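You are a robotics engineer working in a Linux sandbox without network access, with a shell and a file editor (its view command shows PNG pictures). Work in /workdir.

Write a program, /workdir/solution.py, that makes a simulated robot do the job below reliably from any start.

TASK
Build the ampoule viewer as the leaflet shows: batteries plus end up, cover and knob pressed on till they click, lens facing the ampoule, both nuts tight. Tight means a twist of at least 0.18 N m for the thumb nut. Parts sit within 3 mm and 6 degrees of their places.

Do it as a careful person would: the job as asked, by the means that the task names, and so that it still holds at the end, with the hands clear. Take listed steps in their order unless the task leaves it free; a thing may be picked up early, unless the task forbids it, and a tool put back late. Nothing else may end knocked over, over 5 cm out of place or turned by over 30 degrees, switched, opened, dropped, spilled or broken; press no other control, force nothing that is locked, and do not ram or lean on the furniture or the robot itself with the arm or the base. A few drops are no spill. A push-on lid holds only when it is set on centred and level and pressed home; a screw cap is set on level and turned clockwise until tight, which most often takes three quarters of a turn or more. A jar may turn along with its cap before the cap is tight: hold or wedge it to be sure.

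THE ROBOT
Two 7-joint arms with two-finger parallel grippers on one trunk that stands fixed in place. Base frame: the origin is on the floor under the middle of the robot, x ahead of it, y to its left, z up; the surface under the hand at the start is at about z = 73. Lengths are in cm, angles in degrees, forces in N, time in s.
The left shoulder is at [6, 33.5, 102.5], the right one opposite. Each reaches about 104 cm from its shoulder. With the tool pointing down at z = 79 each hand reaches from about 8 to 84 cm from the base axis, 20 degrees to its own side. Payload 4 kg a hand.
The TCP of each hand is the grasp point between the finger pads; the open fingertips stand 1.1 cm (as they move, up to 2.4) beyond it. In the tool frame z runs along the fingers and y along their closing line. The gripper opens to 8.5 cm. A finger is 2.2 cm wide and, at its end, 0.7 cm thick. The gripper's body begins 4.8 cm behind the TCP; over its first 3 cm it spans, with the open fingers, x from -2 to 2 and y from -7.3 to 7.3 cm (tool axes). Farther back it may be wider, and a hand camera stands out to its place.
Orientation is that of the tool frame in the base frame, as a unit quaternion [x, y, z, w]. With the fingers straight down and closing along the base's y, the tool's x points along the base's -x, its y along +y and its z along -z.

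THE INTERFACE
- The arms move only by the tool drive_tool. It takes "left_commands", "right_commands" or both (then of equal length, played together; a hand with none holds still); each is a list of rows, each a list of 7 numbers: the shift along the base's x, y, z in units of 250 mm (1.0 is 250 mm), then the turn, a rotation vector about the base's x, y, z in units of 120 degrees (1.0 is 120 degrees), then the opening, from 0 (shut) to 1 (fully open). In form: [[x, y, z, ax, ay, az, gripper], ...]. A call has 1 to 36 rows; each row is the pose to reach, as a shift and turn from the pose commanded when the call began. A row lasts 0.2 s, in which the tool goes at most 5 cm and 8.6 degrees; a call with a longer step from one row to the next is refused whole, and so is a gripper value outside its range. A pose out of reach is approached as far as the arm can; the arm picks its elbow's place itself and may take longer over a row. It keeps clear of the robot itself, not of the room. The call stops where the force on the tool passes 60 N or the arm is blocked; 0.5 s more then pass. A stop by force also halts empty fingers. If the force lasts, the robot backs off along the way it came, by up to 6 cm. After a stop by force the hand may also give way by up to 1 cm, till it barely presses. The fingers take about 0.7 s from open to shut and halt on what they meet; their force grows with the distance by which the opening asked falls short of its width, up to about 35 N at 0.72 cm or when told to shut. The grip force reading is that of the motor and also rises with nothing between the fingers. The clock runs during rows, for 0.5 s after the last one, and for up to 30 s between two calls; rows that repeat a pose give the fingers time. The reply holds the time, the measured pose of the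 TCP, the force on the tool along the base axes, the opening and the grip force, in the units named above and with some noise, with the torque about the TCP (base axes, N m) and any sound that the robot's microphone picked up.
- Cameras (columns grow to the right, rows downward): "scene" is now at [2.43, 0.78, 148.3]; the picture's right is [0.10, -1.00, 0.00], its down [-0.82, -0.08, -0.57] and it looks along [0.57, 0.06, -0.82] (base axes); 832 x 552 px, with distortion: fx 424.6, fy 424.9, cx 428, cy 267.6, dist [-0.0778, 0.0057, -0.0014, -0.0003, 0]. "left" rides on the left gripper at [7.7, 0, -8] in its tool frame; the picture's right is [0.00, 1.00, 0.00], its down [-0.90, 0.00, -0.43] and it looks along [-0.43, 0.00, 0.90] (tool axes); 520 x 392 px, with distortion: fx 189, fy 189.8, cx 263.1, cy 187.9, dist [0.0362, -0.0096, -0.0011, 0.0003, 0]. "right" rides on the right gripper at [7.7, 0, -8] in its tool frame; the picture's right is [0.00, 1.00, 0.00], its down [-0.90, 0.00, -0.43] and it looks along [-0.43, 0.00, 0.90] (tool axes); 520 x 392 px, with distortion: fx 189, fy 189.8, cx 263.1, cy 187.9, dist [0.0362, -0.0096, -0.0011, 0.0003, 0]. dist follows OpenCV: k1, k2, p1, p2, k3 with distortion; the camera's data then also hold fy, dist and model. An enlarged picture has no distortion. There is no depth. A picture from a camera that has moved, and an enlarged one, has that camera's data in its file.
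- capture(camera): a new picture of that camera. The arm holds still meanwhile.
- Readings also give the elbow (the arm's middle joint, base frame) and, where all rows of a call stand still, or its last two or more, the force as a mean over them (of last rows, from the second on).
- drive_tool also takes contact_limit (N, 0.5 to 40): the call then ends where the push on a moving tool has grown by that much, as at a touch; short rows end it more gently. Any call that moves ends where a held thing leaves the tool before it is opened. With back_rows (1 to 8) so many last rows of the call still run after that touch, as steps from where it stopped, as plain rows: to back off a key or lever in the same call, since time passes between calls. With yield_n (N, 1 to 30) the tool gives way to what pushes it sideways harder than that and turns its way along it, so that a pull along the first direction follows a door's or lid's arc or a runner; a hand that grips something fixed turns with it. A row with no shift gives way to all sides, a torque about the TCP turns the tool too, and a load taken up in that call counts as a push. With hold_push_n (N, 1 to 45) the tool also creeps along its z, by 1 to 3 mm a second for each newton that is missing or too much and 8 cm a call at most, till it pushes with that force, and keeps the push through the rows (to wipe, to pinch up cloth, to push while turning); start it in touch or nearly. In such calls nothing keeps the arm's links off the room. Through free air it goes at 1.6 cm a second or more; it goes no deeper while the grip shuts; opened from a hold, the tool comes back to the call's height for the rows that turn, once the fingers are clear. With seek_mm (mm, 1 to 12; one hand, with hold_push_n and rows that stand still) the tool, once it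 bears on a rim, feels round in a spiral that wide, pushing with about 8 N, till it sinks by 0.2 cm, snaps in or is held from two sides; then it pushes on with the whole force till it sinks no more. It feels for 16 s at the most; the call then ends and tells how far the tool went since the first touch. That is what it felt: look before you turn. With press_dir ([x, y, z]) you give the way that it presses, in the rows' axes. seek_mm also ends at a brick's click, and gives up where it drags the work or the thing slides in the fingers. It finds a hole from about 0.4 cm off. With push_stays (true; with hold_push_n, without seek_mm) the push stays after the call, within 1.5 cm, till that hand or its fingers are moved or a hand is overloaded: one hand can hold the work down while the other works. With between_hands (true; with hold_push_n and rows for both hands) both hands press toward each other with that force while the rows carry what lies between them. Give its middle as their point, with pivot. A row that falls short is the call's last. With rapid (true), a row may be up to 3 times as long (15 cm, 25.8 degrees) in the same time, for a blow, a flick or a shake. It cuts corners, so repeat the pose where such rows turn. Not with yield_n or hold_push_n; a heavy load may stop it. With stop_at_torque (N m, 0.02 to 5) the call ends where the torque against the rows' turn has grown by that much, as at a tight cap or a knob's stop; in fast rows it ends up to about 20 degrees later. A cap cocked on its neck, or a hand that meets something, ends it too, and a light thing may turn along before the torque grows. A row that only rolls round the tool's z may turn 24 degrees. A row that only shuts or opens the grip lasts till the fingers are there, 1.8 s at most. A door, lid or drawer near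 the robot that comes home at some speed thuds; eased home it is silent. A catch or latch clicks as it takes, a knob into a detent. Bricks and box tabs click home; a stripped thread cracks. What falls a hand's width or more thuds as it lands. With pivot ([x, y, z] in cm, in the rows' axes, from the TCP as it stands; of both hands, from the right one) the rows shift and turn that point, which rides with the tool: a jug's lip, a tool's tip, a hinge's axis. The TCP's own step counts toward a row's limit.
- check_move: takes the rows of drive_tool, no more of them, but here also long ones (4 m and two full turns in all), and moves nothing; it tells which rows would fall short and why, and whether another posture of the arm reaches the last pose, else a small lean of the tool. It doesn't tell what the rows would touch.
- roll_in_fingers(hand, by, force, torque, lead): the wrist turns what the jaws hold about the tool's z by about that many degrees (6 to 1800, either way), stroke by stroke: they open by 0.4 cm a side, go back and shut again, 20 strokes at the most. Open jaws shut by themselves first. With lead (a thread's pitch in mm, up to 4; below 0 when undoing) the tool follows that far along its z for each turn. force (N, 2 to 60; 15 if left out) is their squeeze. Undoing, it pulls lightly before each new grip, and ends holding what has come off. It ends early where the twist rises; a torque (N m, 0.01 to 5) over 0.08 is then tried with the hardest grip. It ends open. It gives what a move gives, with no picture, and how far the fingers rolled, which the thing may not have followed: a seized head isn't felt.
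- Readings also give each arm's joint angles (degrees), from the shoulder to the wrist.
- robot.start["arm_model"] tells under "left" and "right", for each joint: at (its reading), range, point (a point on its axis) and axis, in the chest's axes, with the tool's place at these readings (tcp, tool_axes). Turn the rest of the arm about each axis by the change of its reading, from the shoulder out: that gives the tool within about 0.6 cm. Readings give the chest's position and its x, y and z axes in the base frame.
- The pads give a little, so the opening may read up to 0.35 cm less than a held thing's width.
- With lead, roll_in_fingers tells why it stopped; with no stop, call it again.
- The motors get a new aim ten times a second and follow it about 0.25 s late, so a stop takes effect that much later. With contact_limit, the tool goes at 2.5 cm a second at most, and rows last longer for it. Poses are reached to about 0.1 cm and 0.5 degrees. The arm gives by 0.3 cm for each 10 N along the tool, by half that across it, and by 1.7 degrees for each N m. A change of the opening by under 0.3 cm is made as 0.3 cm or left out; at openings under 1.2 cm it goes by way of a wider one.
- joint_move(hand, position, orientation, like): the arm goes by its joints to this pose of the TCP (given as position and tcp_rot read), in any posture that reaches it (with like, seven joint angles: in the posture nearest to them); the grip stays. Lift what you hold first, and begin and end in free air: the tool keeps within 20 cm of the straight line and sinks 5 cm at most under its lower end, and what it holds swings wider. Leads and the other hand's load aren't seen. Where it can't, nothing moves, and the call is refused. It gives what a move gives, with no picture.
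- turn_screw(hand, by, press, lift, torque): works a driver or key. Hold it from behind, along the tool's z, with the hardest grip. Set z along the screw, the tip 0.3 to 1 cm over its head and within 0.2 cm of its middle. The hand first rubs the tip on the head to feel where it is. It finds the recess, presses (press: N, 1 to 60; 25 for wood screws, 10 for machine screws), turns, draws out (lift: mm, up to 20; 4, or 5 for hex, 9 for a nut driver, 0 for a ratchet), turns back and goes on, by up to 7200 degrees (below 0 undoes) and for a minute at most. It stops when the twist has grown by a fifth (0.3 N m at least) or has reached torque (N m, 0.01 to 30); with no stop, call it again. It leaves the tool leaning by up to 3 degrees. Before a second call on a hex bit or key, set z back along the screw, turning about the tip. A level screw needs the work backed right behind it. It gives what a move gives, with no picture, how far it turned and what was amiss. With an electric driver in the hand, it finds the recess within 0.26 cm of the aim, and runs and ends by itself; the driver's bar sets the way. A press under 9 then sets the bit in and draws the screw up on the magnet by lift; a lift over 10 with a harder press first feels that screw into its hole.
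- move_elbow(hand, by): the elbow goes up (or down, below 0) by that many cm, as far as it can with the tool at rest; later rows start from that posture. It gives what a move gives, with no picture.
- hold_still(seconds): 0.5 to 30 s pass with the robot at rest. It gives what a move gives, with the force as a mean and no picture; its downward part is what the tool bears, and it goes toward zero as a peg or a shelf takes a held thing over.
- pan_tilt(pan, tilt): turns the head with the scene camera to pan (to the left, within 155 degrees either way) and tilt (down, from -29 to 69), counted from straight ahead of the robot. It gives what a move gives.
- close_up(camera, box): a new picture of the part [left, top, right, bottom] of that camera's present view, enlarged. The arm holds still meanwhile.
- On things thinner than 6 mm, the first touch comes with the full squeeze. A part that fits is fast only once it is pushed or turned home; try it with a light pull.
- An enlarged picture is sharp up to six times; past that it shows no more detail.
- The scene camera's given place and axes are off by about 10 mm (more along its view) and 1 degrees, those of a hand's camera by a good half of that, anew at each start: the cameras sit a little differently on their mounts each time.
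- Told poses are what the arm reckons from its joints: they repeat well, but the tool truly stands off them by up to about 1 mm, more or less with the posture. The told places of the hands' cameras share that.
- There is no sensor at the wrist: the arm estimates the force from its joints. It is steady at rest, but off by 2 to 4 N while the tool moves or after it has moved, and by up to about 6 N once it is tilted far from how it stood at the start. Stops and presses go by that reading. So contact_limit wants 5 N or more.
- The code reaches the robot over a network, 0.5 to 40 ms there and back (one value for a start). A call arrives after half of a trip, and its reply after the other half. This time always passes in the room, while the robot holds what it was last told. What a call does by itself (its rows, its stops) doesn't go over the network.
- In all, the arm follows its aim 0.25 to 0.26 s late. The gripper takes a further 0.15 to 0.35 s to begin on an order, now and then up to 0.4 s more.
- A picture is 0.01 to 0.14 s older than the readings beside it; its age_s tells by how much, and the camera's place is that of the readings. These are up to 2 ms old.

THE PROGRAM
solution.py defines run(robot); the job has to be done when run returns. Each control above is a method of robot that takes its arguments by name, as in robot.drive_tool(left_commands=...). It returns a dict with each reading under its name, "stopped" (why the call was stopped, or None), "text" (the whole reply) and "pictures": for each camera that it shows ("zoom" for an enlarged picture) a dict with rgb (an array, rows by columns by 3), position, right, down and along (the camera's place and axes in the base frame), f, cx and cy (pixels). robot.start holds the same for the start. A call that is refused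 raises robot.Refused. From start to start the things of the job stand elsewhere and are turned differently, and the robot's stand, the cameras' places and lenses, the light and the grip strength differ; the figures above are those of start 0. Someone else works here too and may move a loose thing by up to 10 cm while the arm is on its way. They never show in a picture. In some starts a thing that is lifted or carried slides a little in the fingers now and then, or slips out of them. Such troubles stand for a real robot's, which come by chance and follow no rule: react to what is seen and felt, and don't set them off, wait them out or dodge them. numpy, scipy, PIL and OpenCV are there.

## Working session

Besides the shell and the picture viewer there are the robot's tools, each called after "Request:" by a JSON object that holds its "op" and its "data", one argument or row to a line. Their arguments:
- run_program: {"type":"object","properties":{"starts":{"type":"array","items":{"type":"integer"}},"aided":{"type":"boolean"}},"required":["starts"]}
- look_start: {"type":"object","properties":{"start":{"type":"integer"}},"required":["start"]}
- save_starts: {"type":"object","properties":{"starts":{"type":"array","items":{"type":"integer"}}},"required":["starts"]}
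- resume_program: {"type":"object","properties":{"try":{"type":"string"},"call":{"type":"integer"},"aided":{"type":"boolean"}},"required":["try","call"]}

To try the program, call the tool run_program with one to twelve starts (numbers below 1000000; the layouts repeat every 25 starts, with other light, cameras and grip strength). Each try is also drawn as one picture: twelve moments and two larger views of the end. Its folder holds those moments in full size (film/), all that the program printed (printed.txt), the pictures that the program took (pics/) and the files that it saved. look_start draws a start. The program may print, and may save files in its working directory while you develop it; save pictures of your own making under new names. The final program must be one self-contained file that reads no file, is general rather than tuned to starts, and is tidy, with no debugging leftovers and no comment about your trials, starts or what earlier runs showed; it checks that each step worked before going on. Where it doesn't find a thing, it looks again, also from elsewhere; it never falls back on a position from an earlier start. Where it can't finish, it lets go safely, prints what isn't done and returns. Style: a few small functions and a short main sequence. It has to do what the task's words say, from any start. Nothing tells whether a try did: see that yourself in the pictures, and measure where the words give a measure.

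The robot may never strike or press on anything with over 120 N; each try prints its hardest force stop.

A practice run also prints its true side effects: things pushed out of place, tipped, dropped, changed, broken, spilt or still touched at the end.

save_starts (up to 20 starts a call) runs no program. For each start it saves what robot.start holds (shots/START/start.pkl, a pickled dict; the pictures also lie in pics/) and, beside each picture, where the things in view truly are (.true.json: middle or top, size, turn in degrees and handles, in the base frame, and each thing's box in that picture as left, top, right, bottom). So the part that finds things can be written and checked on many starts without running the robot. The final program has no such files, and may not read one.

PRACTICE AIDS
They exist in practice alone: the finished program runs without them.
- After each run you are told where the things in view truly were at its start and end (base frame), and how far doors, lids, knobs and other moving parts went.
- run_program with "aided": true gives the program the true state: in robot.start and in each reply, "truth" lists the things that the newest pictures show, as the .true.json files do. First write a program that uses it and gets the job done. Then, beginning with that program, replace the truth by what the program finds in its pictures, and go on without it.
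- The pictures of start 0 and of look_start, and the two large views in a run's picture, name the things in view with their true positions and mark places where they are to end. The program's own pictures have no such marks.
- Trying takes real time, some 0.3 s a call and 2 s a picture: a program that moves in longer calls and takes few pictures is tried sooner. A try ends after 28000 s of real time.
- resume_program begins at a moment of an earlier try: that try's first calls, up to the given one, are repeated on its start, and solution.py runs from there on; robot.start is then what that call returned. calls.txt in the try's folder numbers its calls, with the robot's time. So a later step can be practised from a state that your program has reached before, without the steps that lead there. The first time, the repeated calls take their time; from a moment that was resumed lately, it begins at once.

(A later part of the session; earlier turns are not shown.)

```bash
cd /workdir && ls && wc -l src/*.py solution.py && cat src/a_geom.py src/b_parts.py
```

```text
a.txt
all_src.py
b.txt
basefit.pkl
bases.pkl
build.py
candsa.pkl
candsb.pkl
dev.py
ed.py
explib.py
fix4.pkl
g.py
hook.py
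k.py
l.sh
m.py
m1.png
m2.png
mont.py
pics
runs
shots
solution.py
solution_011.py
src
src_011
src_013
src_017
start0
stats.pkl
t1.py
t10.py
t11.py
t12.py
t13.py
t14.py
t15.py
t16.py
t17.py
t18.py
t19.py
t1g.py
t2.py
t20.py
t3.py
t4.py
t5.py
t6.py
t7.py
t8.py
t9.py
tab.py
v.sh
x1.py
x_collect.py
x_drop.py
   162 src/a_geom.py
   107 src/b_parts.py
   201 src/c_view.py
   120 src/c_wfind.py
   204 src/d_arm.py
   142 src/e_bench.py
    96 src/f_plan.py
   356 src/g_job.py
  1431 solution.py
  2819 total
from collections import namedtuple
from contextlib import suppress
from functools import lru_cache

import cv2
import numpy as np
from scipy.optimize import least_squares
from scipy.spatial.transform import Rotation


# ---------------------------------------------------------------- frames (4 x 4, cm, degrees)

def frame(x=0.0, y=0.0, z=0.0, yaw=0.0, pitch=0.0, roll=0.0):
    T = np.eye(4)
    T[:3, :3] = Rotation.from_euler('ZYX', [yaw, pitch, roll], degrees=True).as_matrix()
    T[:3, 3] = x, y, z
    return T


def nudge(step):
    """The frame of a shift and a rotation vector (radians)."""
    T = frame(*step[:3])
    T[:3, :3] = Rotation.from_rotvec(step[3:]).as_matrix()
    return T


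def step_of(T):
    return np.r_[T[:3, 3], Rotation.from_matrix(T[:3, :3]).as_rotvec()]


def inv(T):
    return np.linalg.inv(T)


def apply(T, points):
    return np.asarray(points) @ T[:3, :3].T + T[:3, 3]


def norm(v):
    return np.linalg.norm(v, axis=-1)


def yaw_of(T):
    return np.degrees(np.arctan2(-T[0, 1], T[1, 1]))


def tilt_of(T):
    return np.degrees(np.arccos(np.clip(T[2, 2], -1, 1)))


# ---------------------------------------------------------------- shapes

Piece = namedtuple('Piece', 'round at half colour solid drawn')


def box(size_x, size_y, low, high, colour=None, x=0.0, y=0.0, drawn=True):
    half = np.array([size_x, size_y, high - low]) / 2
    return Piece(False, frame(x, y, (low + high) / 2), half, colour, high > low, drawn)


def rod(diameter, low, high, colour=None, x=0.0, y=0.0, drawn=True):
    return box(diameter, diameter, low, high, colour, x, y, drawn)._replace(round=True)


def hole(diameter, z, x=0.0, y=0.0):
    return rod(diameter, z, z, x=x, y=y)


def placed(shape, T):
    return [piece._replace(at=T @ piece.at) for piece in shape]


def spread(half, gap):
    count = max(1, round(2 * half / gap))
    return (np.arange(count) + 0.5) / count * 2 * half - half


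def piece_edges(piece, eye, gap):
    """Points and directions of the edges that face an eye, all in the piece's own frame."""
    half, axes, lines = piece.half, np.eye(3), []
    if piece.round:
        angle = spread(np.pi, min(gap / half[0], 0.5))
        out = np.c_[np.cos(angle), np.sin(angle), 0 * angle]
        for end in (1, -1) if piece.solid else (1,):
            seen = (end * eye[2] > half[2]) | (piece.solid & (out @ eye > half[0]))
            lines.append(((out * half[0] + end * half[2] * axes[2])[seen], np.cross(axes[2], out)[seen]))
        if piece.solid and norm(eye[:2]) > half[0]:
            along = spread(half[2], gap)[:, None] * axes[2]
            for side in (1, -1):
                a = np.arctan2(eye[1], eye[0]) + side * np.arccos(half[0] / norm(eye[:2]))
                lines.append((along + half[0] * np.array([np.cos(a), np.sin(a), 0]), 0 * along + axes[2]))
    else:
        for k, i, j in ((0, 1, 2), (1, 0, 2), (2, 0, 1))[:3 if piece.solid else 2]:
            along = spread(half[k], gap)[:, None] * axes[k]
            for a, b in ((1, 1), (-1, 1), (1, -1), (-1, -1))[:4 if piece.solid else 2]:
                if b * eye[j] > half[j] or (piece.solid and a * eye[i] > half[i]):
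                    lines.append((along + a * half[i] * axes[i] + b * half[j] * axes[j], 0 * along + axes[k]))
    lines.append((np.zeros((0, 3)),) * 2)
    return np.vstack([line[0] for line in lines]), np.vstack([line[1] for line in lines])


def entry(piece, eye, points, slack=0.0):
    """Where the rays from an eye (0) to points (1) enter a solid piece; infinite where they miss."""
    back = inv(piece.at)
    start = apply(back, eye)
    ray = apply(back, points) - start + 1e-9
    half = np.maximum(piece.half + slack, 1e-3)
    ends = (np.array([-half, half]) - start)[:, None] / ray
    near, far = ends.min(0).max(1), ends.max(0).min(1)
    if piece.round:
        square = (ray[:, :2] ** 2).sum(1)
        middle = -ray[:, :2] @ start[:2] / square
        rest = middle ** 2 - (start[:2] @ start[:2] - half[0] ** 2) / square
        chord = np.sign(rest) * np.sqrt(np.abs(rest))
        near, far = np.maximum(near, middle - chord), np.minimum(far, middle + chord)
    return np.where((near < far) & (near > 0), near, np.inf)


def hidden(solids, eye, points, slack):
    mask = np.zeros(len(points), bool)
    for piece in solids:
        if piece.solid:
            mask |= entry(piece, eye, points, slack) < 1
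    return mask


def outline(shape, eye, gap, others=()):
    """Points and directions of the edges of a placed shape that an eye sees past the other solids."""
    points, ways = [], []
    for piece in shape:
        if piece.drawn:
            p, d = piece_edges(piece, apply(inv(piece.at), eye), gap)
            points.append(apply(piece.at, p))
            ways.append(d @ piece.at[:3, :3].T)
    points, ways = np.vstack(points), np.vstack(ways)
    seen = ~hidden(shape, eye, points, -0.02) & ~hidden(others, eye, points, 0.04)
    return points[seen], ways[seen]


def distance(piece, points):
    """From points to a piece, negative inside it."""
    p = np.abs(apply(inv(piece.at), points))
    q = np.stack([norm(p[..., :2]), p[..., 2]], -1) - piece.half[1:] if piece.round else p - piece.half
    return norm(np.maximum(q, 0)) + np.minimum(q.max(-1), 0)


def corners(shape, margin=0.0):
    signs = np.array(list(np.ndindex(2, 2, 2))) * 2 - 1
    return np.vstack([apply(piece.at, signs * (piece.half + margin)) for piece in shape])


def bulk(shape):
    return max(shape, key=lambda piece: piece.half.prod())


def skin(piece, gap):
    """Points all over a piece's surface."""
    p = np.stack(np.meshgrid(*[np.linspace(-1, 1, int(2 * half / gap) + 2) for half in piece.half]), -1).reshape(-1, 3)
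    p = p[np.abs(p).max(1) == 1]
    if piece.round:
        p[:, :2] *= (np.abs(p[:, :2]).max(1) / (norm(p[:, :2]) + 1e-9))[:, None]
    return apply(piece.at, p * piece.half)


# ---------------------------------------------------------------- the things of the job

TABLE = 73.0
PLATE = TABLE + 1.6
PITCH = 11.0        # from rod to rod
ROD_TOP = 13.4      # above the plate

# The base's frame: on the plate at the middle rod, x away from the battery box, y along the rods.
BASE = [box(15, 27, -1.6, 0, 'plate', x=-4.5),
        *[box(2.12, 2.52, 0, 0, y=k * PITCH) for k in (-1, 0, 1)],
        *[rod(0.6, -0.3, ROD_TOP - 0.2 - (k == 0) * 1.1, y=k * PITCH) for k in (-1, 0, 1)],
        rod(0.5, 0, 0.6, x=-5.2),
        rod(2.16, 0, 1.15, x=-9.8), hole(1.27, 1.15, x=-9.8),
        rod(1.2, 0, 0.2, x=-9, y=-9.5), rod(0.6, 0.2, 1.3, x=-9, y=-9.5),
        box(4.2, 7.2, 0, 2.8, 'black', x=-9, y=8.8), box(3.44, 6.42, 2.8, 3.6, 'black', x=-9, y=8.8),
        hole(2.76, 3.6, x=-9, y=7.3), hole(2.76, 3.6, x=-9, y=10.3)]


def turned(piece, **angles):
    return piece._replace(at=piece.at @ frame(**angles))


def socket(piece):
    return turned(piece, roll=180)


POST = [box(2.38, 1.98, 0, 11.2, 'pale'), box(2.36, 1.96, 11.19, 11.2, 'steel', drawn=False), hole(0.72, 11.2),
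        *[box(0.5, 0.46, 11.2, 11.2, x=0.95 * side) for side in (1, -1)],
        *[turned(box(11.2, 0.46, 5.6, 5.6, x=1.19 * side), pitch=90 * side) for side in (1, -1)]]
BAR = [box(26, 5, 0, 1.6, 'teal'), *[hole(0.7, 1.6, x=k * PITCH, y=0.7) for k in (-1, 0, 1)]]
BATTERY = [rod(2.53, 0, 3.43, 'blue'), rod(2.53, 3.43, 4.8), rod(2.4, 4.8, 4.85, 'steel', drawn=False), hole(0.64, 5.0),
           rod(2.4, -0.01, 0, 'steel', drawn=False)]
LENS = [rod(2.0, 0, 1.4, 'black'), turned(rod(4.95, 3.52, 4.52, 'black'), roll=90),
        turned(rod(4.2, 3.51, 4.53, drawn=False), roll=90), turned(rod(2.6, 3.5, 4.54, 'clear', drawn=False), roll=90),
        *[turned(hole(4.2, 4.02, y=0.51 * side), roll=-90 * side) for side in (1, -1)]]
AMPOULE = [rod(1.6, 0, 2.4, 'amber'), rod(1.6, 2.4, 3.5), rod(1.6, 3.5, 3.9, 'amber'),
           rod(0.9, 3.9, 5.7, 'amber', drawn=False), rod(0.6, 6.2, 7.3, 'amber')]
VIAL = [rod(3.0, 0.1, 3.3, 'label'), rod(3.0, 3.3, 5.0, 'label', drawn=False), rod(2.3, 5.45, 5.75, 'cap')]
POST_RACK = [box(4.2, 5.4, -0.8, 0, 'wood', drawn=False), rod(0.5, 0, 3.5, drawn=False)]
PANEL_RACK = [box(10, 5, -0.75, 0.05, 'wood', drawn=False), box(7.95, 1.9, 0.05, 1.75, 'wood')]

# A thing in one of the ways in which it rests. Its shape; how many there are; the angle after which it looks the same
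# again (0: round); what it stands in, how high, and how far it may lean there about its x and y. If it has fallen over:
# the kind that it becomes when it is tipped back, and its own frame in the frame of that one.
Kind = namedtuple('Kind', 'name shape count period stand rise sway righted', defaults=([], 0, (0, 0), None))
KINDS = {kind.name: kind for kind in (
    Kind('base', BASE, 1, 360, [], PLATE - TABLE),
    Kind('black panel', [box(9.45, 0.3, 0, 10.7, 'black')], 1, 180, PANEL_RACK, 0.75, (2, 0)),
    Kind('white panel', [box(9.45, 0.3, 0, 10.7, 'steel')], 1, 180, PANEL_RACK, 0.75, (2, 0)),
    Kind('post', POST, 3, 180, POST_RACK, 0.8),
    Kind('bar', BAR, 1, 360),
    Kind('block', [box(16, 4.44, 0, 2, 'wood'), hole(1.3, 2), rod(1.1, 2, 2.9, x=-6)], 1, 360),
    Kind('cover', [box(7.16, 4.18, 0.06, 2.8, 'black'), socket(box(6.5, 3.5, 0.06, 0.06))], 1, 180),
    Kind('vial', VIAL, 12, 0),
    Kind('battery', BATTERY, 2, 0),
    Kind('cup', [rod(3.12, 0.04, 2.84, 'yellow'), hole(1.93, 2.84), socket(hole(0.6, 0.04))], 1, 0),
    Kind('nut', [rod(2.5, 0.42, 1.54, 'yellow'), hole(0.65, 1.54), rod(1.3, 0, 0.42), socket(hole(0.65, 0))], 2, 0),
    Kind('knob', [rod(2.14, 0.12, 1.77, 'red'), socket(hole(0.7, 0.12))], 1, 0),
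    Kind('ampoule', AMPOULE, 1, 0, [rod(3.6, -0.4, 1.6, drawn=False)], 0.4, (2, 2)),
    Kind('lens', LENS, 1, 180),
    Kind('stalk', [rod(1.2, 0.18, 3.92, 'pale'), rod(1.0, 4.03, 4.04, 'steel')], 1, 0))}


def bare(kind):
    return kind._replace(stand=[], rise=0, sway=(0, 0))


def fallen(name, yaw, *pitches):
    """The kinds that a part becomes as it tips over toward its `yaw` side, by each of some angles in turn."""
    upright = kind = bare(KINDS[name])
    before = np.eye(4)
    for pitch in pitches:
        rest = frame(pitch=pitch) @ frame(yaw=yaw)
        points = np.vstack([skin(piece, 0.2) for piece in placed(upright.shape, rest)])
        rest = frame(*-bulk(placed(upright.shape, rest)).at[:2, 3], -points[:, 2].min()) @ rest
        shape = placed(upright.shape, rest)
        footprint = box(*np.ptp(points, axis=0)[:2], 0, 0, x=np.mean(np.quantile(corners(shape)[:, 0], (0, 1))), drawn=False)
        period = upright.period if pitch == 180 else 180 if name in ('post', 'stalk') else 360
        kind = upright._replace(shape=[footprint] + shape, period=period, righted=(kind, before @ inv(rest)))
        before = rest
        yield kind


# The other ways in which a part may rest once it has left its first place.
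STRAYS = [bare(KINDS['post']), bare(KINDS['ampoule']), *fallen('post', 0, 90), *fallen('post', 90, 90),
          *fallen('stalk', 0, 90), *fallen('ampoule', 0, 90), *fallen('lens', 90, 96), *fallen('lens', 0, 112),
          *fallen('cover', 90, 90), *(kind for name in ('battery', 'cup', 'nut', 'knob', 'cover') for kind in fallen(name, 0, 90, 180))]

# The tints that count as a colour: from (red, blue, brightness) to (red, blue, brightness).
COLOURS = {
    'amber': [(0.2, -0.75, -1.6, 0.5, -0.28, -0.5)],
    'black': [(-0.18, 0.0, -3, 0.03, 0.22, -0.65)],
    'blue': [(-0.42, 0.17, -1.3, -0.12, 0.5, -0.3)],
    'clear': [(-2, -2, -0.75, 2, 2, 1)],
    'pale': [(-0.2, -0.12, -0.95, 0.1, 0.2, 0.6)],
    'plate': [(-0.26, 0.11, -0.7, -0.15, 0.24, 0.2)],
    'red': [(0.45, -0.18, -1.5, 1.2, 0.18, 0)],
    'steel': [(-0.12, 0.06, -0.7, 0.0, 0.18, 0.6)],
    'table': [(-0.04, -0.1, -0.8, 0.06, 0.03, 0.3), (-0.08, 0, 0.09, 0, 0.1, 0.4)],
    'teal': [(-0.8, -0.03, -1.2, -0.38, 0.2, -0.2)],
    'wood': [(0.11, -0.36, -1.3, 0.3, -0.11, 0)],
    'yellow': [(-0.05, -1.4, -1.4, 0.3, -0.45, 0.2)]}
COLOURS['cap'] = COLOURS['red'] + [(-1.1, -0.5, -1.1, -0.5, -0.15, 0), (-0.8, 0.4, -1, -0.35, 0.9, 0.1)]
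COLOURS['label'] = COLOURS['cap'] + COLOURS['black'] + COLOURS['steel'] + COLOURS['clear']
COLOURS['ground'] = COLOURS['table'] + COLOURS['plate'] + COLOURS['wood']
```

```bash
cd /workdir && cat src/c_view.py src/c_wfind.py
```

```text
# ---------------------------------------------------------------- pictures and fitting

STILL = np.zeros((1, 3))      # a list of shifts that holds no other than none


class View:
    """One picture with its camera. `told` is the camera's given frame, `fix` the correction of its mount.
    A hand's camera is `near`: it shows faint edges well, but colours in the hand's own shade."""

    def __init__(self, picture, fix=np.eye(4), table=None, near=False):
        self.told = np.eye(4)
        axes = np.column_stack([picture['right'], picture['down'], picture['along']])
        self.told[:3, :3], self.told[:3, 3] = Rotation.from_matrix(axes).as_matrix(), picture['position']
        self.f, self.centre = picture['f'], np.array([picture['cx'], picture['cy']])
        self.rgb = np.asarray(picture['rgb'], np.float32)
        if 'dist' in picture:
            given = np.array([[self.f, 0, self.centre[0]], [0, picture['fy'], self.centre[1]], [0, 0, 1]])
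            wanted = given.copy()
            wanted[1, 1] = self.f
            self.rgb = cv2.undistort(self.rgb, given, np.array(picture['dist']), None, wanted)
        self.size = np.array(self.rgb.shape[1::-1])
        self.table, self.near = table, near
        self.blockers, self.blurs, self.masks = [], {}, {}
        self.mount(fix)

    def mount(self, fix):
        self.pose = self.told @ fix
        self.eye, self.back = self.pose[:3, 3], inv(self.pose)

    def project(self, points):
        p = apply(self.back, points)
        return self.centre + self.f * p[..., :2] / np.maximum(p[..., 2:], 0.1)

    def on_level(self, pixels, z):
        ray = np.c_[(pixels - self.centre) / self.f, np.ones(len(pixels))] @ self.pose[:3, :3].T
        return self.eye + ray * (z - self.eye[2]) / np.minimum(ray[:, 2:], -1e-3)

    def inside(self, pixels, border=3):
        return ((pixels > border) & (pixels < self.size - 1 - border)).all(-1)

    def scale(self, point):
        """Pixels to the centimetre at a point."""
        return self.f / max(apply(self.back, point)[2], 1)

    def blurred(self, sigma):
        sigma = round(2 * sigma) / 2
        if sigma not in self.blurs:
            self.blurs[sigma] = cv2.GaussianBlur(self.rgb, (0, 0), sigma)
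        return self.blurs[sigma]

    def mask(self, colour):
        """How well each pixel has a colour, by its red and blue against green and its brightness against the table's."""
        if colour not in self.masks:
            red, green, blue = cv2.split(np.log((self.blurred(1) + 12) / np.float32(self.table + 12)))
            tint = np.dstack([red - green, blue - green, (red + green + blue) / 3])
            misses = [(np.maximum(np.float32(r[:3]) - tint, tint - np.float32(r[3:])) * np.float32([25, 25, 6])).max(2)
                      for r in COLOURS[colour]]
            self.masks[colour] = np.clip(1 - np.min(misses, 0) / (4 if self.near else 1), 0, 1)
        return self.masks[colour]

    def normals(self, points, ways):
        """The directions across some edges in the picture, and how long each bit of edge looks (up to 1)."""
        d = self.project(points + 0.01 * ways) - self.project(points)
        return np.c_[-d[:, 1], d[:, 0]] / (norm(d)[:, None] + 1e-9), np.minimum(norm(d) / np.quantile(norm(d), 0.9), 1)


def sample(image, pixels):
    pixels = pixels.astype(np.float32)
    return cv2.remap(image, pixels[..., 0], pixels[..., 1], cv2.INTER_LINEAR, borderMode=cv2.BORDER_REPLICATE)


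def edge_gaps(view, shape, reach, others=()):
    """For the shape's edges: points, pixels per cm of their motion, pixels to the picture's edge, weights."""
    middle = shape[0].at[:3, 3]
    gap = max(5 / view.scale(middle), 0.06)
    points, ways = outline(shape, view.eye, gap, [*view.blockers, *others])
    keep = view.inside(view.project(points))
    points, ways = points[keep], ways[keep]
    if not len(points):
        return points, points, np.zeros(0), np.zeros(0)
    pixels, (normal, length) = view.project(points), view.normals(points, ways)
    reach = max(reach * view.scale(middle), 2.0)
    stride = max(1.0, reach / 10)
    offsets = np.arange(-np.ceil(reach / stride) - 2, np.ceil(reach / stride) + 3) * stride
    line = pixels[:, None] + offsets[:, None] * normal[:, None]
    image = view.blurred(min(0.8 * stride, 3))
    profile = sum(sample(image, line + k * normal[:, None, ::-1] * [1, -1]) for k in (-2, 0, 2)) / 3
    slope = norm(profile[:, 2:] - profile[:, :-2])
    before, here, after = slope[:, :-2], slope[:, 1:-1], slope[:, 2:]
    contrast = here / (norm(profile[:, 2:-2]) + 40)
    merit = np.sqrt(contrast) * ((here >= before) & (here > after)) * np.exp(-(offsets[2:-2] / reach) ** 2)
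    best = (np.arange(len(points)), merit.argmax(1))
    shift = 0.5 * (after - before)[best] / np.maximum((2 * here - before - after)[best], 1e-6)
    weight = length * np.clip(contrast[best] / 0.06 - 0.25, 0, 1) * (merit[best] > 0)
    lever = np.stack([((view.project(points + 0.01 * a) - pixels) * normal).sum(1) for a in np.eye(3)], 1) / 0.01
    gaps = offsets[2:-2][best[1]] + stride * np.clip(shift, -0.5, 0.5)
    usual = np.quantile(np.abs(gaps[weight > 0]), 0.6) if weight.any() else 0
    return points, lever, gaps, weight / (1 + (gaps / max(2.5 * usual, 0.25 * reach, 0.8)) ** 2) ** 2


def rows_for(T, points, lever):
    """How the edges move in the picture as the frame T is nudged."""
    local = lever @ T[:3, :3]
    return np.c_[local, np.cross(apply(inv(T), points), local)]


def fit(views, shape, T, spreads, reach=0.5, others=(), fix_spreads=None, prior=None):
    """The frame at which a shape's edges meet those of the pictures, held near `prior` by `spreads` (cm, degrees).
    With fix_spreads the mount of the views' camera is fitted too."""
    prior = T if prior is None else prior
    sigmas = np.r_[spreads, np.zeros(6) if fix_spreads is None else fix_spreads] * np.tile([1, 1, 1] + [np.pi / 180] * 3, 2)
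    stiff = np.maximum(sigmas, 1e-6) ** -2
    fix = inv(views[0].told) @ views[0].pose
    for span in [*np.geomspace(reach, 0.06, 6 + int(6 * reach)), 0.06, 0.06]:
        hessian = np.diag(stiff)
        pull = -stiff * np.r_[step_of(inv(prior) @ T), step_of(fix) * (fix_spreads is not None)]
        for view in views:
            points, lever, gaps, weight = edge_gaps(view, placed(shape, T), span, others)
            rows = np.c_[rows_for(T, points, lever), -rows_for(view.pose, points, lever)]
            hessian += 0.25 * (rows.T * weight) @ rows
            pull += 0.25 * (rows.T * weight) @ gaps
        step = np.linalg.solve(hessian, pull)
        T = T @ nudge(step[:6])
        if fix_spreads is not None:
            fix = fix @ nudge(step[6:])
            for view in views:
                view.mount(fix)
    return T


def edge_score(view, shape, shifts, tolerance, others=(), faint=False):
    """For each shift of a placed shape: how much of its outline lies within `tolerance` cm of an edge (0 to 1).
    With `faint`, an edge counts by how much it stands out from the picture on either side of it."""
    def contrast(off):
        a, b = (sample(image, pixels + (off + side) * width * across) for side in (1, -1))
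        return norm(a - b) / (norm(a + b) / 2 + 40)

    scale = view.scale(shape[0].at[:3, 3])
    points, ways = outline(shape, view.eye, max(2 * tolerance, 3 / scale), [*view.blockers, *others])
    if len(points) < 6:
        return np.zeros(len(shifts))
    points, ways = points[::1 + len(points) // 200], ways[::1 + len(points) // 200]
    width = max(tolerance * scale, 1.2)
    across, length = view.normals(points, ways)
    pixels, image = view.project(points + shifts[:, None]), view.blurred(0.6 * width)
    seen = view.inside(pixels) * length
    edged = np.tanh(contrast(0) / (0.03 + contrast(4) + contrast(-4) if faint else 0.12)) ** 2
    return (edged * seen).sum(1) / np.maximum(seen.sum(1), 0.6 * length.sum())


def agreement(views, shape, others=()):
    """How closely a placed shape's outline lies on the edges of some views (0 to 1)."""
    return np.mean([edge_score(view, shape, STILL, 0.04, others)[0] for view in views])


def grid(radius, gap):
    x, y = np.meshgrid(*[np.arange(-radius, radius + 1e-6, gap)] * 2)
    return np.c_[x.ravel(), y.ravel(), 0 * x.ravel()]


def snap(view, shape, T, radius, turns=(0,), tolerance=0.25, others=()):
    """The level shift and turn of the frame T that lays a shape's outline best on the picture's edges."""
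    shifts = grid(radius, tolerance)
    scores = np.array([edge_score(view, placed(shape, T @ frame(yaw=turn)), shifts, tolerance, others) for turn in turns])
    turn, shift = np.unravel_index(scores.argmax(), scores.shape)
    return frame(*shifts[shift]) @ T @ frame(yaw=turns[turn])


def surface(view, shape, others=(), count=9):
    """Points on the coloured faces of a placed shape that the view shows, and the name of each one's colour."""
    points, names = [], []
    for piece in shape:
        if piece.colour:
            slack = -min(0.15, 0.3 * piece.half.max())
            outer = view.project(corners([piece]))
            u, v = np.meshgrid(*np.linspace(outer.min(0), outer.max(0), count + 2)[1:-1].T)
            far = apply(view.pose, 200 * np.c_[(np.c_[u.ravel(), v.ravel()] - view.centre) / view.f, np.ones(u.size)])
            reach = entry(piece, view.eye, far)
            hit = np.isfinite(entry(piece, view.eye, far, slack))
            hit &= ~(np.min([entry(p, view.eye, far) for p in shape if p.solid], 0) < reach - 1e-6)
            points += list(view.eye + (far[hit] - view.eye) * reach[hit, None])
            names += [piece.colour] * hit.sum()
    points = np.reshape(points, (-1, 3))
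    seen = ~hidden([*view.blockers, *others], view.eye, points, 0.04)
    return points[seen], np.array(names, str)[seen]


def match(view, shape, others):
    """How well a placed shape's outline and colours lie on those of a view (0 to 1)."""
    return agreement([view], shape, others) * colour_score(view, *surface(view, shape, others), STILL)[0]


def table_colour(picture):
    view = View(picture)
    pixels = view.project(grid(24, 0.5) * [1, 1.8, 1] + [54, 0, TABLE])
    colours = sample(view.rgb, pixels[view.inside(pixels)][None])[0]
    lit = norm(colours) > 0.8 * np.median(norm(colours))
    plain = lit & (colours.max(1) < 250) & (colours[:, 0] > colours[:, 2])
    return np.median(colours[plain if plain.sum() > 100 else lit], 0)


# ---------------------------------------------------------------- finding things

SURE = 0.3      # the least rating of a thing that is really there
PLAIN = 0.35    # the same from close by
CLEAR = 0.45    # a rating that leaves little doubt


class Thing:
    def __init__(self, kind, pose):
        self.name, self.kind, self.pose, self.rating = kind.name, kind, pose, 1.0

    @property
    def shape(self):
        return placed(self.kind.shape + self.kind.stand, self.pose)

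    @property
    def stand(self):
        return placed(self.kind.stand, self.pose)

    @property
    def place(self):
        return self.pose[:3, 3]

    def overlaps(self, other):
        return any(distance(piece, apply(b.pose, bulk(b.kind.shape).at[:3, 3])) < 0.4
                   for a, b in ((self, other), (other, self)) for piece in placed(a.kind.shape, a.pose) if piece.solid)


def alike(kind, pose, step=15):
    """The frames in which a thing of a kind looks as it does at a pose."""
    return [pose @ frame(yaw=turn) for turn in range(0, 360, kind.period or step)]


def colour_score(view, points, names, shifts):
    """For each shift of some points: how well the picture has their colours there (0 to 1)."""
    score = np.full(len(shifts), float(len(points) > 0))
    for name in set(names):
        pixels = view.project(points[names == name] + shifts[:, None])
        seen = view.inside(pixels)
        share = (sample(view.mask(name), pixels) * seen).sum(1) / np.maximum(seen.sum(1), 0.6 * seen.shape[1])
        score *= np.minimum(1.15 * share, 1) ** 0.75
    return score


def surroundings(view, shape, others):
    """Points on the ground round a placed shape that the view shows."""
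    angle = spread(np.pi, 0.25)
    ring = np.c_[np.cos(angle), np.sin(angle), 0 * angle]
    ring /= (norm(ring) if shape[0].round else np.abs(ring).max(1))[:, None]
    points = apply(shape[0].at, ring * (shape[0].half + 0.6) - [0, 0, shape[0].half[2] - 0.4])
    return points[~hidden([*shape, *view.blockers, *others], view.eye, points, 0.2)]


def likeness(view, shape, shifts, tolerance, others=(), faint=False):
    """For each shift of a placed shape: how well its colours, its outline and its surroundings agree with a view."""
    score = colour_score(view, *surface(view, shape, others, 6), shifts)
    good = score > 0.2
    score[~good] = 0
    if good.any():
        ring = surroundings(view, shape, others)
        ground = colour_score(view, ring, np.full(len(ring), 'ground'), shifts[good]) if len(ring) else 0.7
        score[good] *= edge_score(view, shape, shifts[good], tolerance, others, faint) * (0.3 + 0.7 * ground)
    return score


def rate(view, thing, others):
    """How well a view shows a thing. Colours that the other things explain count for little."""
    points, names = surface(view, placed(thing.kind.shape, thing.pose), others, 6)
    shares = [np.mean(hidden([p for p in others if p.colour and set(COLOURS[p.colour]) & set(COLOURS[name])],
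                             view.eye, view.eye + 3 * (points[names == name] - view.eye), 0.15)) for name in set(names)]
    return likeness(view, thing.shape, STILL, 0.06, others, view.near)[0] * (1 - 0.8 * max(shares, default=0) ** 2)


def refine(view, thing, others):
    """Fit a resting thing to a view, either way round where its ends differ little, and rate it."""
    options = []
    for flip in range(0, thing.kind.period or 1, 180):
        thing.pose = fit([view], thing.kind.shape + thing.kind.stand, thing.pose @ frame(yaw=flip),
                         [0.5, 0.5, 0, 0, 0, 8 * bool(thing.kind.period)], 0.4, others)
        options.append((rate(view, thing, others), thing.pose))
    thing.rating, thing.pose = max(options, key=lambda option: option[0])
    return thing


def search(view, kind, places, others=(), most=2, tolerance=0.3):
    """The likeliest things of a kind that rest on the given places of the ground."""
    middle, rise, radius = np.r_[places.mean(0)[:2], TABLE], [0, 0, kind.rise], kind.shape[0].half[:2].max()
    turns, found = np.arange(0, kind.period or 1, min(np.degrees(4 * tolerance / radius), 15)), []
    scores = np.array([likeness(view, Thing(kind, frame(*middle + rise, turn)).shape, places - middle, tolerance) for turn in turns])
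    while len(found) < most and scores.max() > 0.2:
        turn, place = np.unravel_index(scores.argmax(), scores.shape)
        scores[:, norm(places - places[place]) < max(radius, 1.5)] = 0
        found.append(refine(view, Thing(kind, frame(*places[place] + rise, turns[turn])), others))
    return found


def solids(things):
    return [piece for thing in things for piece in thing.shape if piece.solid]


def discover(searches, known, disproved):
    """The things besides the known ones that some views show; each search is a kind, a view and the places to try."""
    def lacking(kind):
        return kind.count - sum(thing.name == kind.name for thing in things)

    things = list(known)
    found = [(thing, view) for kind, view, places in searches if lacking(kind)
             for thing in search(view, kind, places, solids(known), lacking(kind) + 4)
             if not any(other.kind is kind and thing.overlaps(other) for other in disproved)]
    found.sort(key=lambda option: (list(KINDS).index(option[0].name), -option[0].rating))
    for least in (0.6, CLEAR, SURE):
        for thing, view in found:
            if thing.rating > least and lacking(thing.kind) and not any(map(thing.overlaps, things)):
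                thing.rating = rate(view, thing, solids(things))
                things += [thing] * bool(thing.rating > least)
    REJ[:] = [t for t, v in found if not any(map(t.overlaps, things)) and setattr(t, 'rating', rate(v, t, solids(things))) is None]  #DBG
    return things[len(known):]
REJ = []  #DBG
```

```bash
cd /workdir && cat src/d_arm.py src/e_bench.py
```

```text
# ---------------------------------------------------------------- the arms

FULL_OPENING = 8.5
WRIST = 31.0        # from the wrist's middle to the TCP
REACH = 71.8        # from the shoulder to the wrist's middle, the elbow still a little bent
TRAVEL = PLATE + ROD_TOP + 3.0      # whatever travels stays above this height
TURNING = 70.0      # the hand turns no farther ahead than this
RESTING = [-65, 15, -10, 90, 5, 75, 125]      # joint angles
MOUNT = frame(7.7, 0, -8, pitch=-25.5) @ frame(yaw=90)


class Trouble(Exception):
    """A step did not work as it should."""


class Slip(Trouble):
    """A thing has left the fingers and is not in its place."""

    def __init__(self, thing):
        super().__init__(f'the {thing.name} was dropped')
        self.name = thing.name


def tool(x, y, z, yaw=0.0, lean=0.0):
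    """The frame of a tool that points down, its tip leaning away from its camera by `lean`."""
    return frame(x, y, z, yaw, 180 - lean)


def tip_length(opening):
    return np.sqrt(5.7 ** 2 - (opening / 2 - 0.5) ** 2) - 3.25


def hand_shape(opening, camera=True):
    tip, inner = tip_length(opening), opening / 2
    shape = [box(3.8, 8.4, -10, -4.8), rod(7.6, -32, -10), box(3, 3.8, -11.8, -7.8, x=-3.8)]
    for side in (1, -1):
        shape += [box(2.2, 0.7, tip - 3.8, tip, y=side * (inner + 0.35)),
                  box(1.5, 0.7, tip - 3.8, tip - 0.6, y=side * (inner + 1.0)),
                  box(3.9, 3.1, -6, tip - 3.6, y=side * (inner + 1.55)),
                  box(3.0, 3.0, -9, tip - 5.6 + opening / 8, y=side * (4.7 + opening / 7))]
    return shape + camera * [box(6, 2.8, -12, -7.8, x=6.8), box(5, 9, -16.5, -13.3, x=5.4)]


@lru_cache
def hand_points(opening):
    return np.vstack([skin(piece, 0.7 + 0.04 * piece.half.max()) for piece in hand_shape(opening)])


def clearances(points, obstacles):
    """From some points to each obstacle near them."""
    low, high = points.min(0) - 2, points.max(0) + 2
    near = [(piece, corners([piece])) for piece in obstacles]
    return np.array([distance(piece, points[points[:, 2] < c[:, 2].max() + 2]).min(initial=9) for piece, c in near
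                     if (c.max(0) > low).all() and (c.min(0) < high).all()] + [9])


def zoom(robot, camera, pose, lens, points):
    """An enlarged picture of the part of a camera's view that holds the points."""
    p = apply(inv(pose), points)
    p = p[:, :2] / np.maximum(p[:, 2:], 1)
    square = np.minimum((p ** 2).sum(1, keepdims=True), 3)
    pixels = p * (1 + lens['dist'][0] * square + lens['dist'][1] * square ** 2) * lens['f'] + [lens['cx'], lens['cy']]
    size = np.array(lens['rgb'].shape[1::-1])
    low, high = np.clip(pixels.min(0), 0, size), np.clip(pixels.max(0), 0, size)
    half = size / 2 * np.clip(((high - low) / size).max(), 1 / 6, 0.9)
    middle = np.clip((low + high) / 2, half, size - half)
    return robot.close_up(camera=camera, box=[int(v) for v in (*(middle - half), *(middle + half))])['pictures']['zoom']


class Arm:
    def __init__(self, robot, name):
        self.robot, self.name = robot, name
        self.side = 1 if name == 'left' else -1
        self.shoulder = np.array([6, 33.5 * self.side, 102.5])
        self.lens = robot.start['pictures'][name]
        self.table = table_colour(self.lens)
        self.fix, self.bias, self.base = np.eye(4), np.zeros(3), None
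        self.asked = FULL_OPENING
        self.thing, self.held, self.width, self.clicked = None, None, 0.0, False
        self.read(robot.start)

    def read(self, reply):
        self.reply = reply
        self.pose = frame(*(reply[self.name + '_position'] + self.bias))
        self.pose[:3, :3] = Rotation.from_quat(reply[self.name + '_tcp_rot']).as_matrix()
        self.opening = reply[self.name + '_width']
        self.clicked |= any(sound in reply.get('text', '').partition('heard:')[2] for sound in ('snap', 'click'))
        return reply

    def carry(self, thing, held):
        """Note a thing in the hand, and its frame in the tool's."""
        self.thing, self.held = thing, held

    @property
    def load(self):
        return placed(self.thing.kind.shape, self.held) if self.thing else []

    def look(self, points):
        """An enlarged view of the points. The camera's told frame also refines the tool's."""
        picture = zoom(self.robot, self.name, self.pose @ MOUNT @ self.fix, self.lens, points)
        view = View(picture, self.fix, self.table, near=True)
        self.pose = view.told @ inv(MOUNT)
        self.bias = self.pose[:3, 3] - self.reply[self.name + '_position']
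        view.blockers = placed(hand_shape(self.opening, camera=False), self.pose)
        return view

    def to_wrist(self, T):
        return T[:3, 3] - WRIST * T[:3, 2] - self.shoulder

    def twist(self, T):
        """How far the tool is turned from the arm's own bearing, counted away from the last joint's nearer stop."""
        x, y, _ = self.to_wrist(T)
        return (self.side * (yaw_of(T) - np.degrees(np.arctan2(y, x))) + 10) % 360 - 10

    def reaches(self, T):
        """A tool that leans steeply has to point across the body, clear of the wrist's stretched posture."""
        return 30 < norm(self.to_wrist(T)) < REACH and 8 < self.twist(T) < 325 and (T[2, 2] < -0.78 or self.side * T[1, 2] < -0.7)

    def leaned(self, T):
        """T, with the tip leaned outward as far as is needed to reach it."""
        x, y, _ = T[:3, 3] - self.shoulder
        T, turn = T.copy(), Rotation.from_rotvec(np.radians(np.array([y, -x, 0]) / np.hypot(x, y))).as_matrix()
        for _ in range(40):
            if norm(self.to_wrist(T)) > REACH:
                T[:3, :3] = turn @ T[:3, :3]
        return T

    def path(self, start, end, pace):
        """Frames on the straight way from start to end, turning the way round that the last joint allows."""
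        def untwisted(T):
            x, y, _ = self.to_wrist(T)
            twist = self.twist(T)
            if abs((yaw_of(T) - yaw_of(self.pose) + 180) % 360 - 180) < 5 and norm((T - self.pose)[:2, 3]) < 15:
                twist += 360 * round((170 - self.reply[self.name + '_joint angles'][6] - twist) / 360)
            yaw = self.side * twist + np.degrees(np.arctan2(y, x))
            return yaw, step_of(T @ inv(tool(*T[:3, 3], yaw)))[3:]
        (yaw0, lean0), (yaw1, lean1) = untwisted(start), untwisted(end)
        turn = np.hypot(yaw1 - yaw0, np.degrees(norm(lean1 - lean0)))
        count = int(max(norm(end[:3, 3] - start[:3, 3]) / pace, turn / min(7.5, 4 * pace))) + 1
        return [frame(*(start + s * (end - start))[:3, 3]) @ nudge(np.r_[0, 0, 0, lean0 + s * (lean1 - lean0)])
                @ tool(0, 0, 0, yaw0 + s * (yaw1 - yaw0)) for s in np.arange(1, count + 1) / count]

    def drive(self, frames, **options):
        turns = [Rotation.from_matrix(T[:3, :3] @ self.pose[:3, :3].T).as_rotvec(degrees=True) for T in frames]
        rows = [[*((T - self.pose)[:3, 3] / 25), *(turn / 120), self.asked / FULL_OPENING] for T, turn in zip(frames, turns)]
        self.read(self.robot.drive_tool(**{self.name + '_commands': np.array(rows).tolist()}, **options))
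        if self.thing and self.opening < self.asked + 0.12:
            thing, self.thing = self.thing, None
            raise Slip(thing)
        return self.reply

    def short_of(self, T):
        return norm((T - self.pose)[:3, 3])

    def go(self, *stops, pace=3.5):
        """Through free air, by way of the given frames."""
        frames = [T for a, b in zip((self.pose, *stops), stops) if norm(step_of(inv(a) @ b)) > 0.002
                  for T in self.path(a, b, pace) + [b]]
        while frames:
            within = [norm(step_of(inv(self.pose) @ T)[3:]) < 2.9 for T in frames[:36]]
            count = (within + [False]).index(False)
            end = frames[count - 1]
            if not self.drive(frames[:count])['stopped'] and self.short_of(end) > 0.8:
                self.drive(self.path(self.pose, end, pace)[:36])
            if self.reply['stopped'] or self.short_of(end) > 0.8:
                raise Trouble(f'the {self.name} arm was held up on its way')
            frames = frames[count:]

    def feel(self, T, limit=8, pace=0.5):
        """Straight toward T until the push has grown by the limit; tells whether it was stopped."""
        return self.drive(self.path(self.pose, T, max(pace, self.short_of(T) / 35))[:36], contact_limit=limit)['stopped']

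    def aside(self, T, by):
        """T, shifted along the fingers' closing line to the side that is easier to reach."""
        return min((T @ frame(y=by * side) for side in (1, -1)), key=lambda option: norm(self.to_wrist(option)))

    def above(self, T):
        """T, raised till the hand and its load are at the height for travel."""
        lowest = corners(placed(hand_shape(self.asked) + self.load, T))[:, 2].min()
        return self.leaned(frame(z=max(TRAVEL - lowest, 0)) @ T)

    def travel(self, T):
        """Up, over and down to T; the turning is done well before the leaflets."""
        ends = [self.above(self.pose), self.above(T)]
        inner = [frame(x=min(TURNING - end[0, 3], 0)) @ end for end in ends]
        self.go(ends[0], *inner, ends[1], T, pace=2 if self.thing else 3.5)

    def park(self):
        """Out of the way and out of the head's view, in a posture that leaves all joints room."""
        spot = tool(26, 70 * self.side, 104, 110 * self.side)
        try:
            if self.short_of(spot) > 2:
                self.travel(spot)
        except Trouble:
            self.drive(self.path(self.pose, frame(z=max(104 - self.pose[2, 3], 1)) @ self.pose, 2))
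        if self.short_of(spot) > 2 or np.abs(np.subtract(self.reply[self.name + '_joint angles'], RESTING)).max() > 90:
            self.read(self.robot.joint_move(hand=self.name, position=spot[:3, 3].tolist(), like=RESTING,
                                            orientation=Rotation.from_matrix(spot[:3, :3]).as_quat().tolist()))

    def grip(self, opening):
        self.asked = float(np.clip(opening, 0, FULL_OPENING))
        self.drive([self.pose] * 4)


# ---------------------------------------------------------------- the bench and what is known of it

# The table top and the three leaflets that stand on it, seen from under the base.
FURNITURE = [box(200, 200, -1, 0), *[turned(box(1, width, 0, 26, x=23.4, y=y), pitch=15) for y, width in ((0, 48), (62, 40), (-62, 40))]]


class Bench:
    def __init__(self, robot):
        self.robot, self.arms = robot, [Arm(robot, 'left'), Arm(robot, 'right')]
        self.lens, self.fix, self.table = robot.start['pictures']['scene'], np.eye(4), None
        self.base, self.fitted, self.loose, self.disproved, self.racks = None, [], [], [], []
        self.strayed, self.faults, self.stale = set(), [], True

    def obstacles(self, but=None):
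        away = [but] + [arm.thing for arm in self.arms]
        return solids(thing for thing in [self.base, *self.fitted, *self.loose] if thing not in away) + self.racks

    def kinds(self, *names):
        return [KINDS[name] for name in names] + [kind for kind in STRAYS if kind.name in self.strayed.intersection(names)]

    def places(self, x, y, radius, gap):
        """Places on the table or the plate, before the leaflets."""
        places = grid(radius, gap) + [x, y, TABLE]
        places[distance(self.base.shape[0], places + [0, 0, 0.8]) < -0.5, 2] = PLATE
        local = apply(inv(self.base.pose), places)
        return places[(local[:, 0] < 18.5) | (np.abs(local[:, 1]) > 24)]

    def tiles(self):
        """The table round the base, patch by patch: the corners of the room above it, and its places."""
        middles = [self.base.place[:2] + (x, y) for x in (11, -19) for y in (0, -32, 32)]
        return [(corners([box(34, 36, TABLE, TABLE + 8, x=x, y=y)]), self.places(x, y, 17, 0.5)) for x, y in middles]

    def make_way(self, arm=None):
        for other in self.arms:
            if other is not arm:
                other.park()

    def overview(self):
        self.make_way()
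        self.lens = self.robot.capture(camera='scene')['pictures']['scene']
        self.table = table_colour(self.lens)
        return View(self.lens, self.fix, self.table)

    def close_view(self, points):
        return View(zoom(self.robot, 'scene', View(self.lens, self.fix).pose, self.lens, points), self.fix, self.table)

    def find_base(self):
        view = self.overview()
        found = [thing for y in (-15, 20) for thing in search(view, KINDS['base'], grid(18, 0.75) + [58, y, TABLE], most=1)]
        self.base = max(found, key=lambda thing: thing.rating, default=None)
        LOG('base', [(SHOW(t.pose), round(float(t.rating), 2)) for t in found])  #DBG
        if not found or self.base.rating < 0.4:
            raise Trouble('the base is not to be seen')

    def calibrate(self):
        """Find how each camera sits on its mount, from its views of the base."""
        scene = self.close_view(corners(self.base.shape, 2))
        depths = [frame(*k * (self.base.place - scene.eye)) @ self.base.pose for k in np.linspace(-0.06, 0.045, 8)]
        fits = [fit([scene], BASE, snap(scene, BASE, T, 1.5, (-2, -1, 0, 1, 2), 0.15), [1, 1, 1, 1.5, 1.5, 2], 0.3) for T in depths]
        seen = scene.back @ max(fits, key=lambda T: agreement([scene], placed(BASE, T)))
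        LOG('scene fits', [round(float(agreement([scene], placed(BASE, T))), 2) for T in fits])  #DBG
        for arm in self.arms:
            views = []
            self.make_way(arm)
            for yaw, y in ((15, 8), (15, -6), (100, -6), (185, 8)):
                arm.travel(arm.leaned(self.base.pose @ frame(-3, y * arm.side, 21, yaw * arm.side) @ tool(2, 0, 0)))
                views.append(arm.look(corners(self.base.shape[:1], 1.5)))
            arm.fix, arm.base = mount_of(views, self.base.pose)
            self.base.pose = arm.base
            LOG('calib', arm.name, SHOW(arm.fix), SHOW(arm.base), [round(float(agreement([v], self.base.shape)), 2) for v in views])  #DBG
            if agreement(views, self.base.shape) < 0.5:
                raise Trouble(f'the {arm.name} hand does not see the base clearly')
        scene.mount(inv(scene.told) @ self.base.pose @ inv(seen))
        fit([scene], BASE, self.base.pose, np.zeros(6), 0.1, fix_spreads=[1, 1, 1.5, 1, 1, 1])
        self.fix = inv(scene.told) @ scene.pose
        LOG('scene fix', SHOW(self.fix))  #DBG

    def survey(self):
        """Find the loose things anew from the head; those that it cannot see now are remembered."""
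        view, (x, y, _) = self.overview(), self.base.place
        wide = [(view, self.places(x + 5, y + k, 25, 0.75)) for k in (-30, 0, 30)]
        close = [(self.close_view(room), places) for room, places in self.tiles()]
        known, patches = [self.base, *self.fitted], {'bar': wide, 'vial': close + wide}
        found = discover([(kind, *patch) for kind in self.kinds(*KINDS) for patch in patches.get(kind.name, close)], known, self.disproved)
        unseen = [thing for thing in self.loose if not any(map(thing.overlaps, found))]
        self.loose, self.stale = [], False
        for thing in sorted(found + unseen, key=lambda thing: -thing.rating * (0.6 if thing in unseen else 1)):
            if sum(other.name == thing.name for other in known + self.loose) < thing.kind.count:
                self.loose.append(thing)
        LOG('survey', '; '.join('%s%s %.1f,%.1f,%.1f %d r%d' % (t.name, '?' * (t in unseen) + '_' * bool(t.kind.righted), *t.place, yaw_of(t.pose), 100 * t.rating) for t in self.loose))  #DBG

    def sweep(self, name):
        """Look for a thing with the hands' cameras, from two sides, beginning where it was last missed."""
        missed = [self.base, *(thing for thing in self.disproved if thing.name == name)][-1]
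        for room, places in sorted(self.tiles(), key=lambda tile: norm(tile[0].mean(0) - missed.place)):
            x, y, _ = room.mean(0)
            arm = self.arms[int(y < 0)]
            self.make_way(arm)
            for yaw in (35, 200):
                arm.travel(arm.leaned(tool(min(x, TURNING), y, 103, yaw * arm.side) @ frame(x=6)))
                view = arm.look(room)
                found = discover([(kind, view, places) for kind in self.kinds(name)], [self.base, *self.fitted, *self.loose], self.disproved)
                LOG('sweep', name, x, y, [(SHOW(t.pose), round(float(t.rating), 2)) for t in found])  #DBG
                self.loose += [thing for thing in found if thing.rating > CLEAR]
                if self.named(name):
                    return

    def named(self, name):
        return [thing for thing in self.loose if thing.name == name]

    def find(self, name):
        if not self.named(name):
            self.strayed.add(name)
            self.survey()
        if not self.named(name):
            self.sweep(name)
        if not self.named(name):
            self.disproved = []
            raise Trouble(f'no {name} is to be seen')
        return self.named(name)

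    def disprove(self, thing):
        self.loose.remove(thing)
        self.disproved.append(thing)


def mount_of(views, base):
    """The correction of a hand camera's mount and the base's frame, from views of the base from several sides."""
    base = frame(*base[:2, 3], PLATE, yaw_of(base))
    seen = [view.back @ fit([view], BASE, snap(view, BASE, base, 4, (-3, -1, 1, 3)), [1, 1, 0.7, 1, 1, 2], 0.8) for view in views]

    def misses(x):
        each = [step_of(inv(base @ frame(*x[6:8], 0, x[8])) @ view.told @ nudge(x[:6]) @ T) for view, T in zip(views, seen)]
        return np.r_[np.ravel(np.array(each) * [1, 1, 1, 15, 15, 15]), x[:6] * [0.05, 0.05, 0.05, 3, 3, 3]]

    x = least_squares(misses, np.zeros(9), loss='soft_l1', f_scale=0.1).x
    for view in views:
        view.mount(nudge(x[:6]))
    base = fit(views, BASE, base @ frame(*x[6:8], 0, x[8]), [1, 1, 0.02, 0.1, 0.1, 2], 0.3, fix_spreads=[0.5] * 3 + [0.6] * 3)
    return inv(views[0].told) @ views[0].pose, base
```

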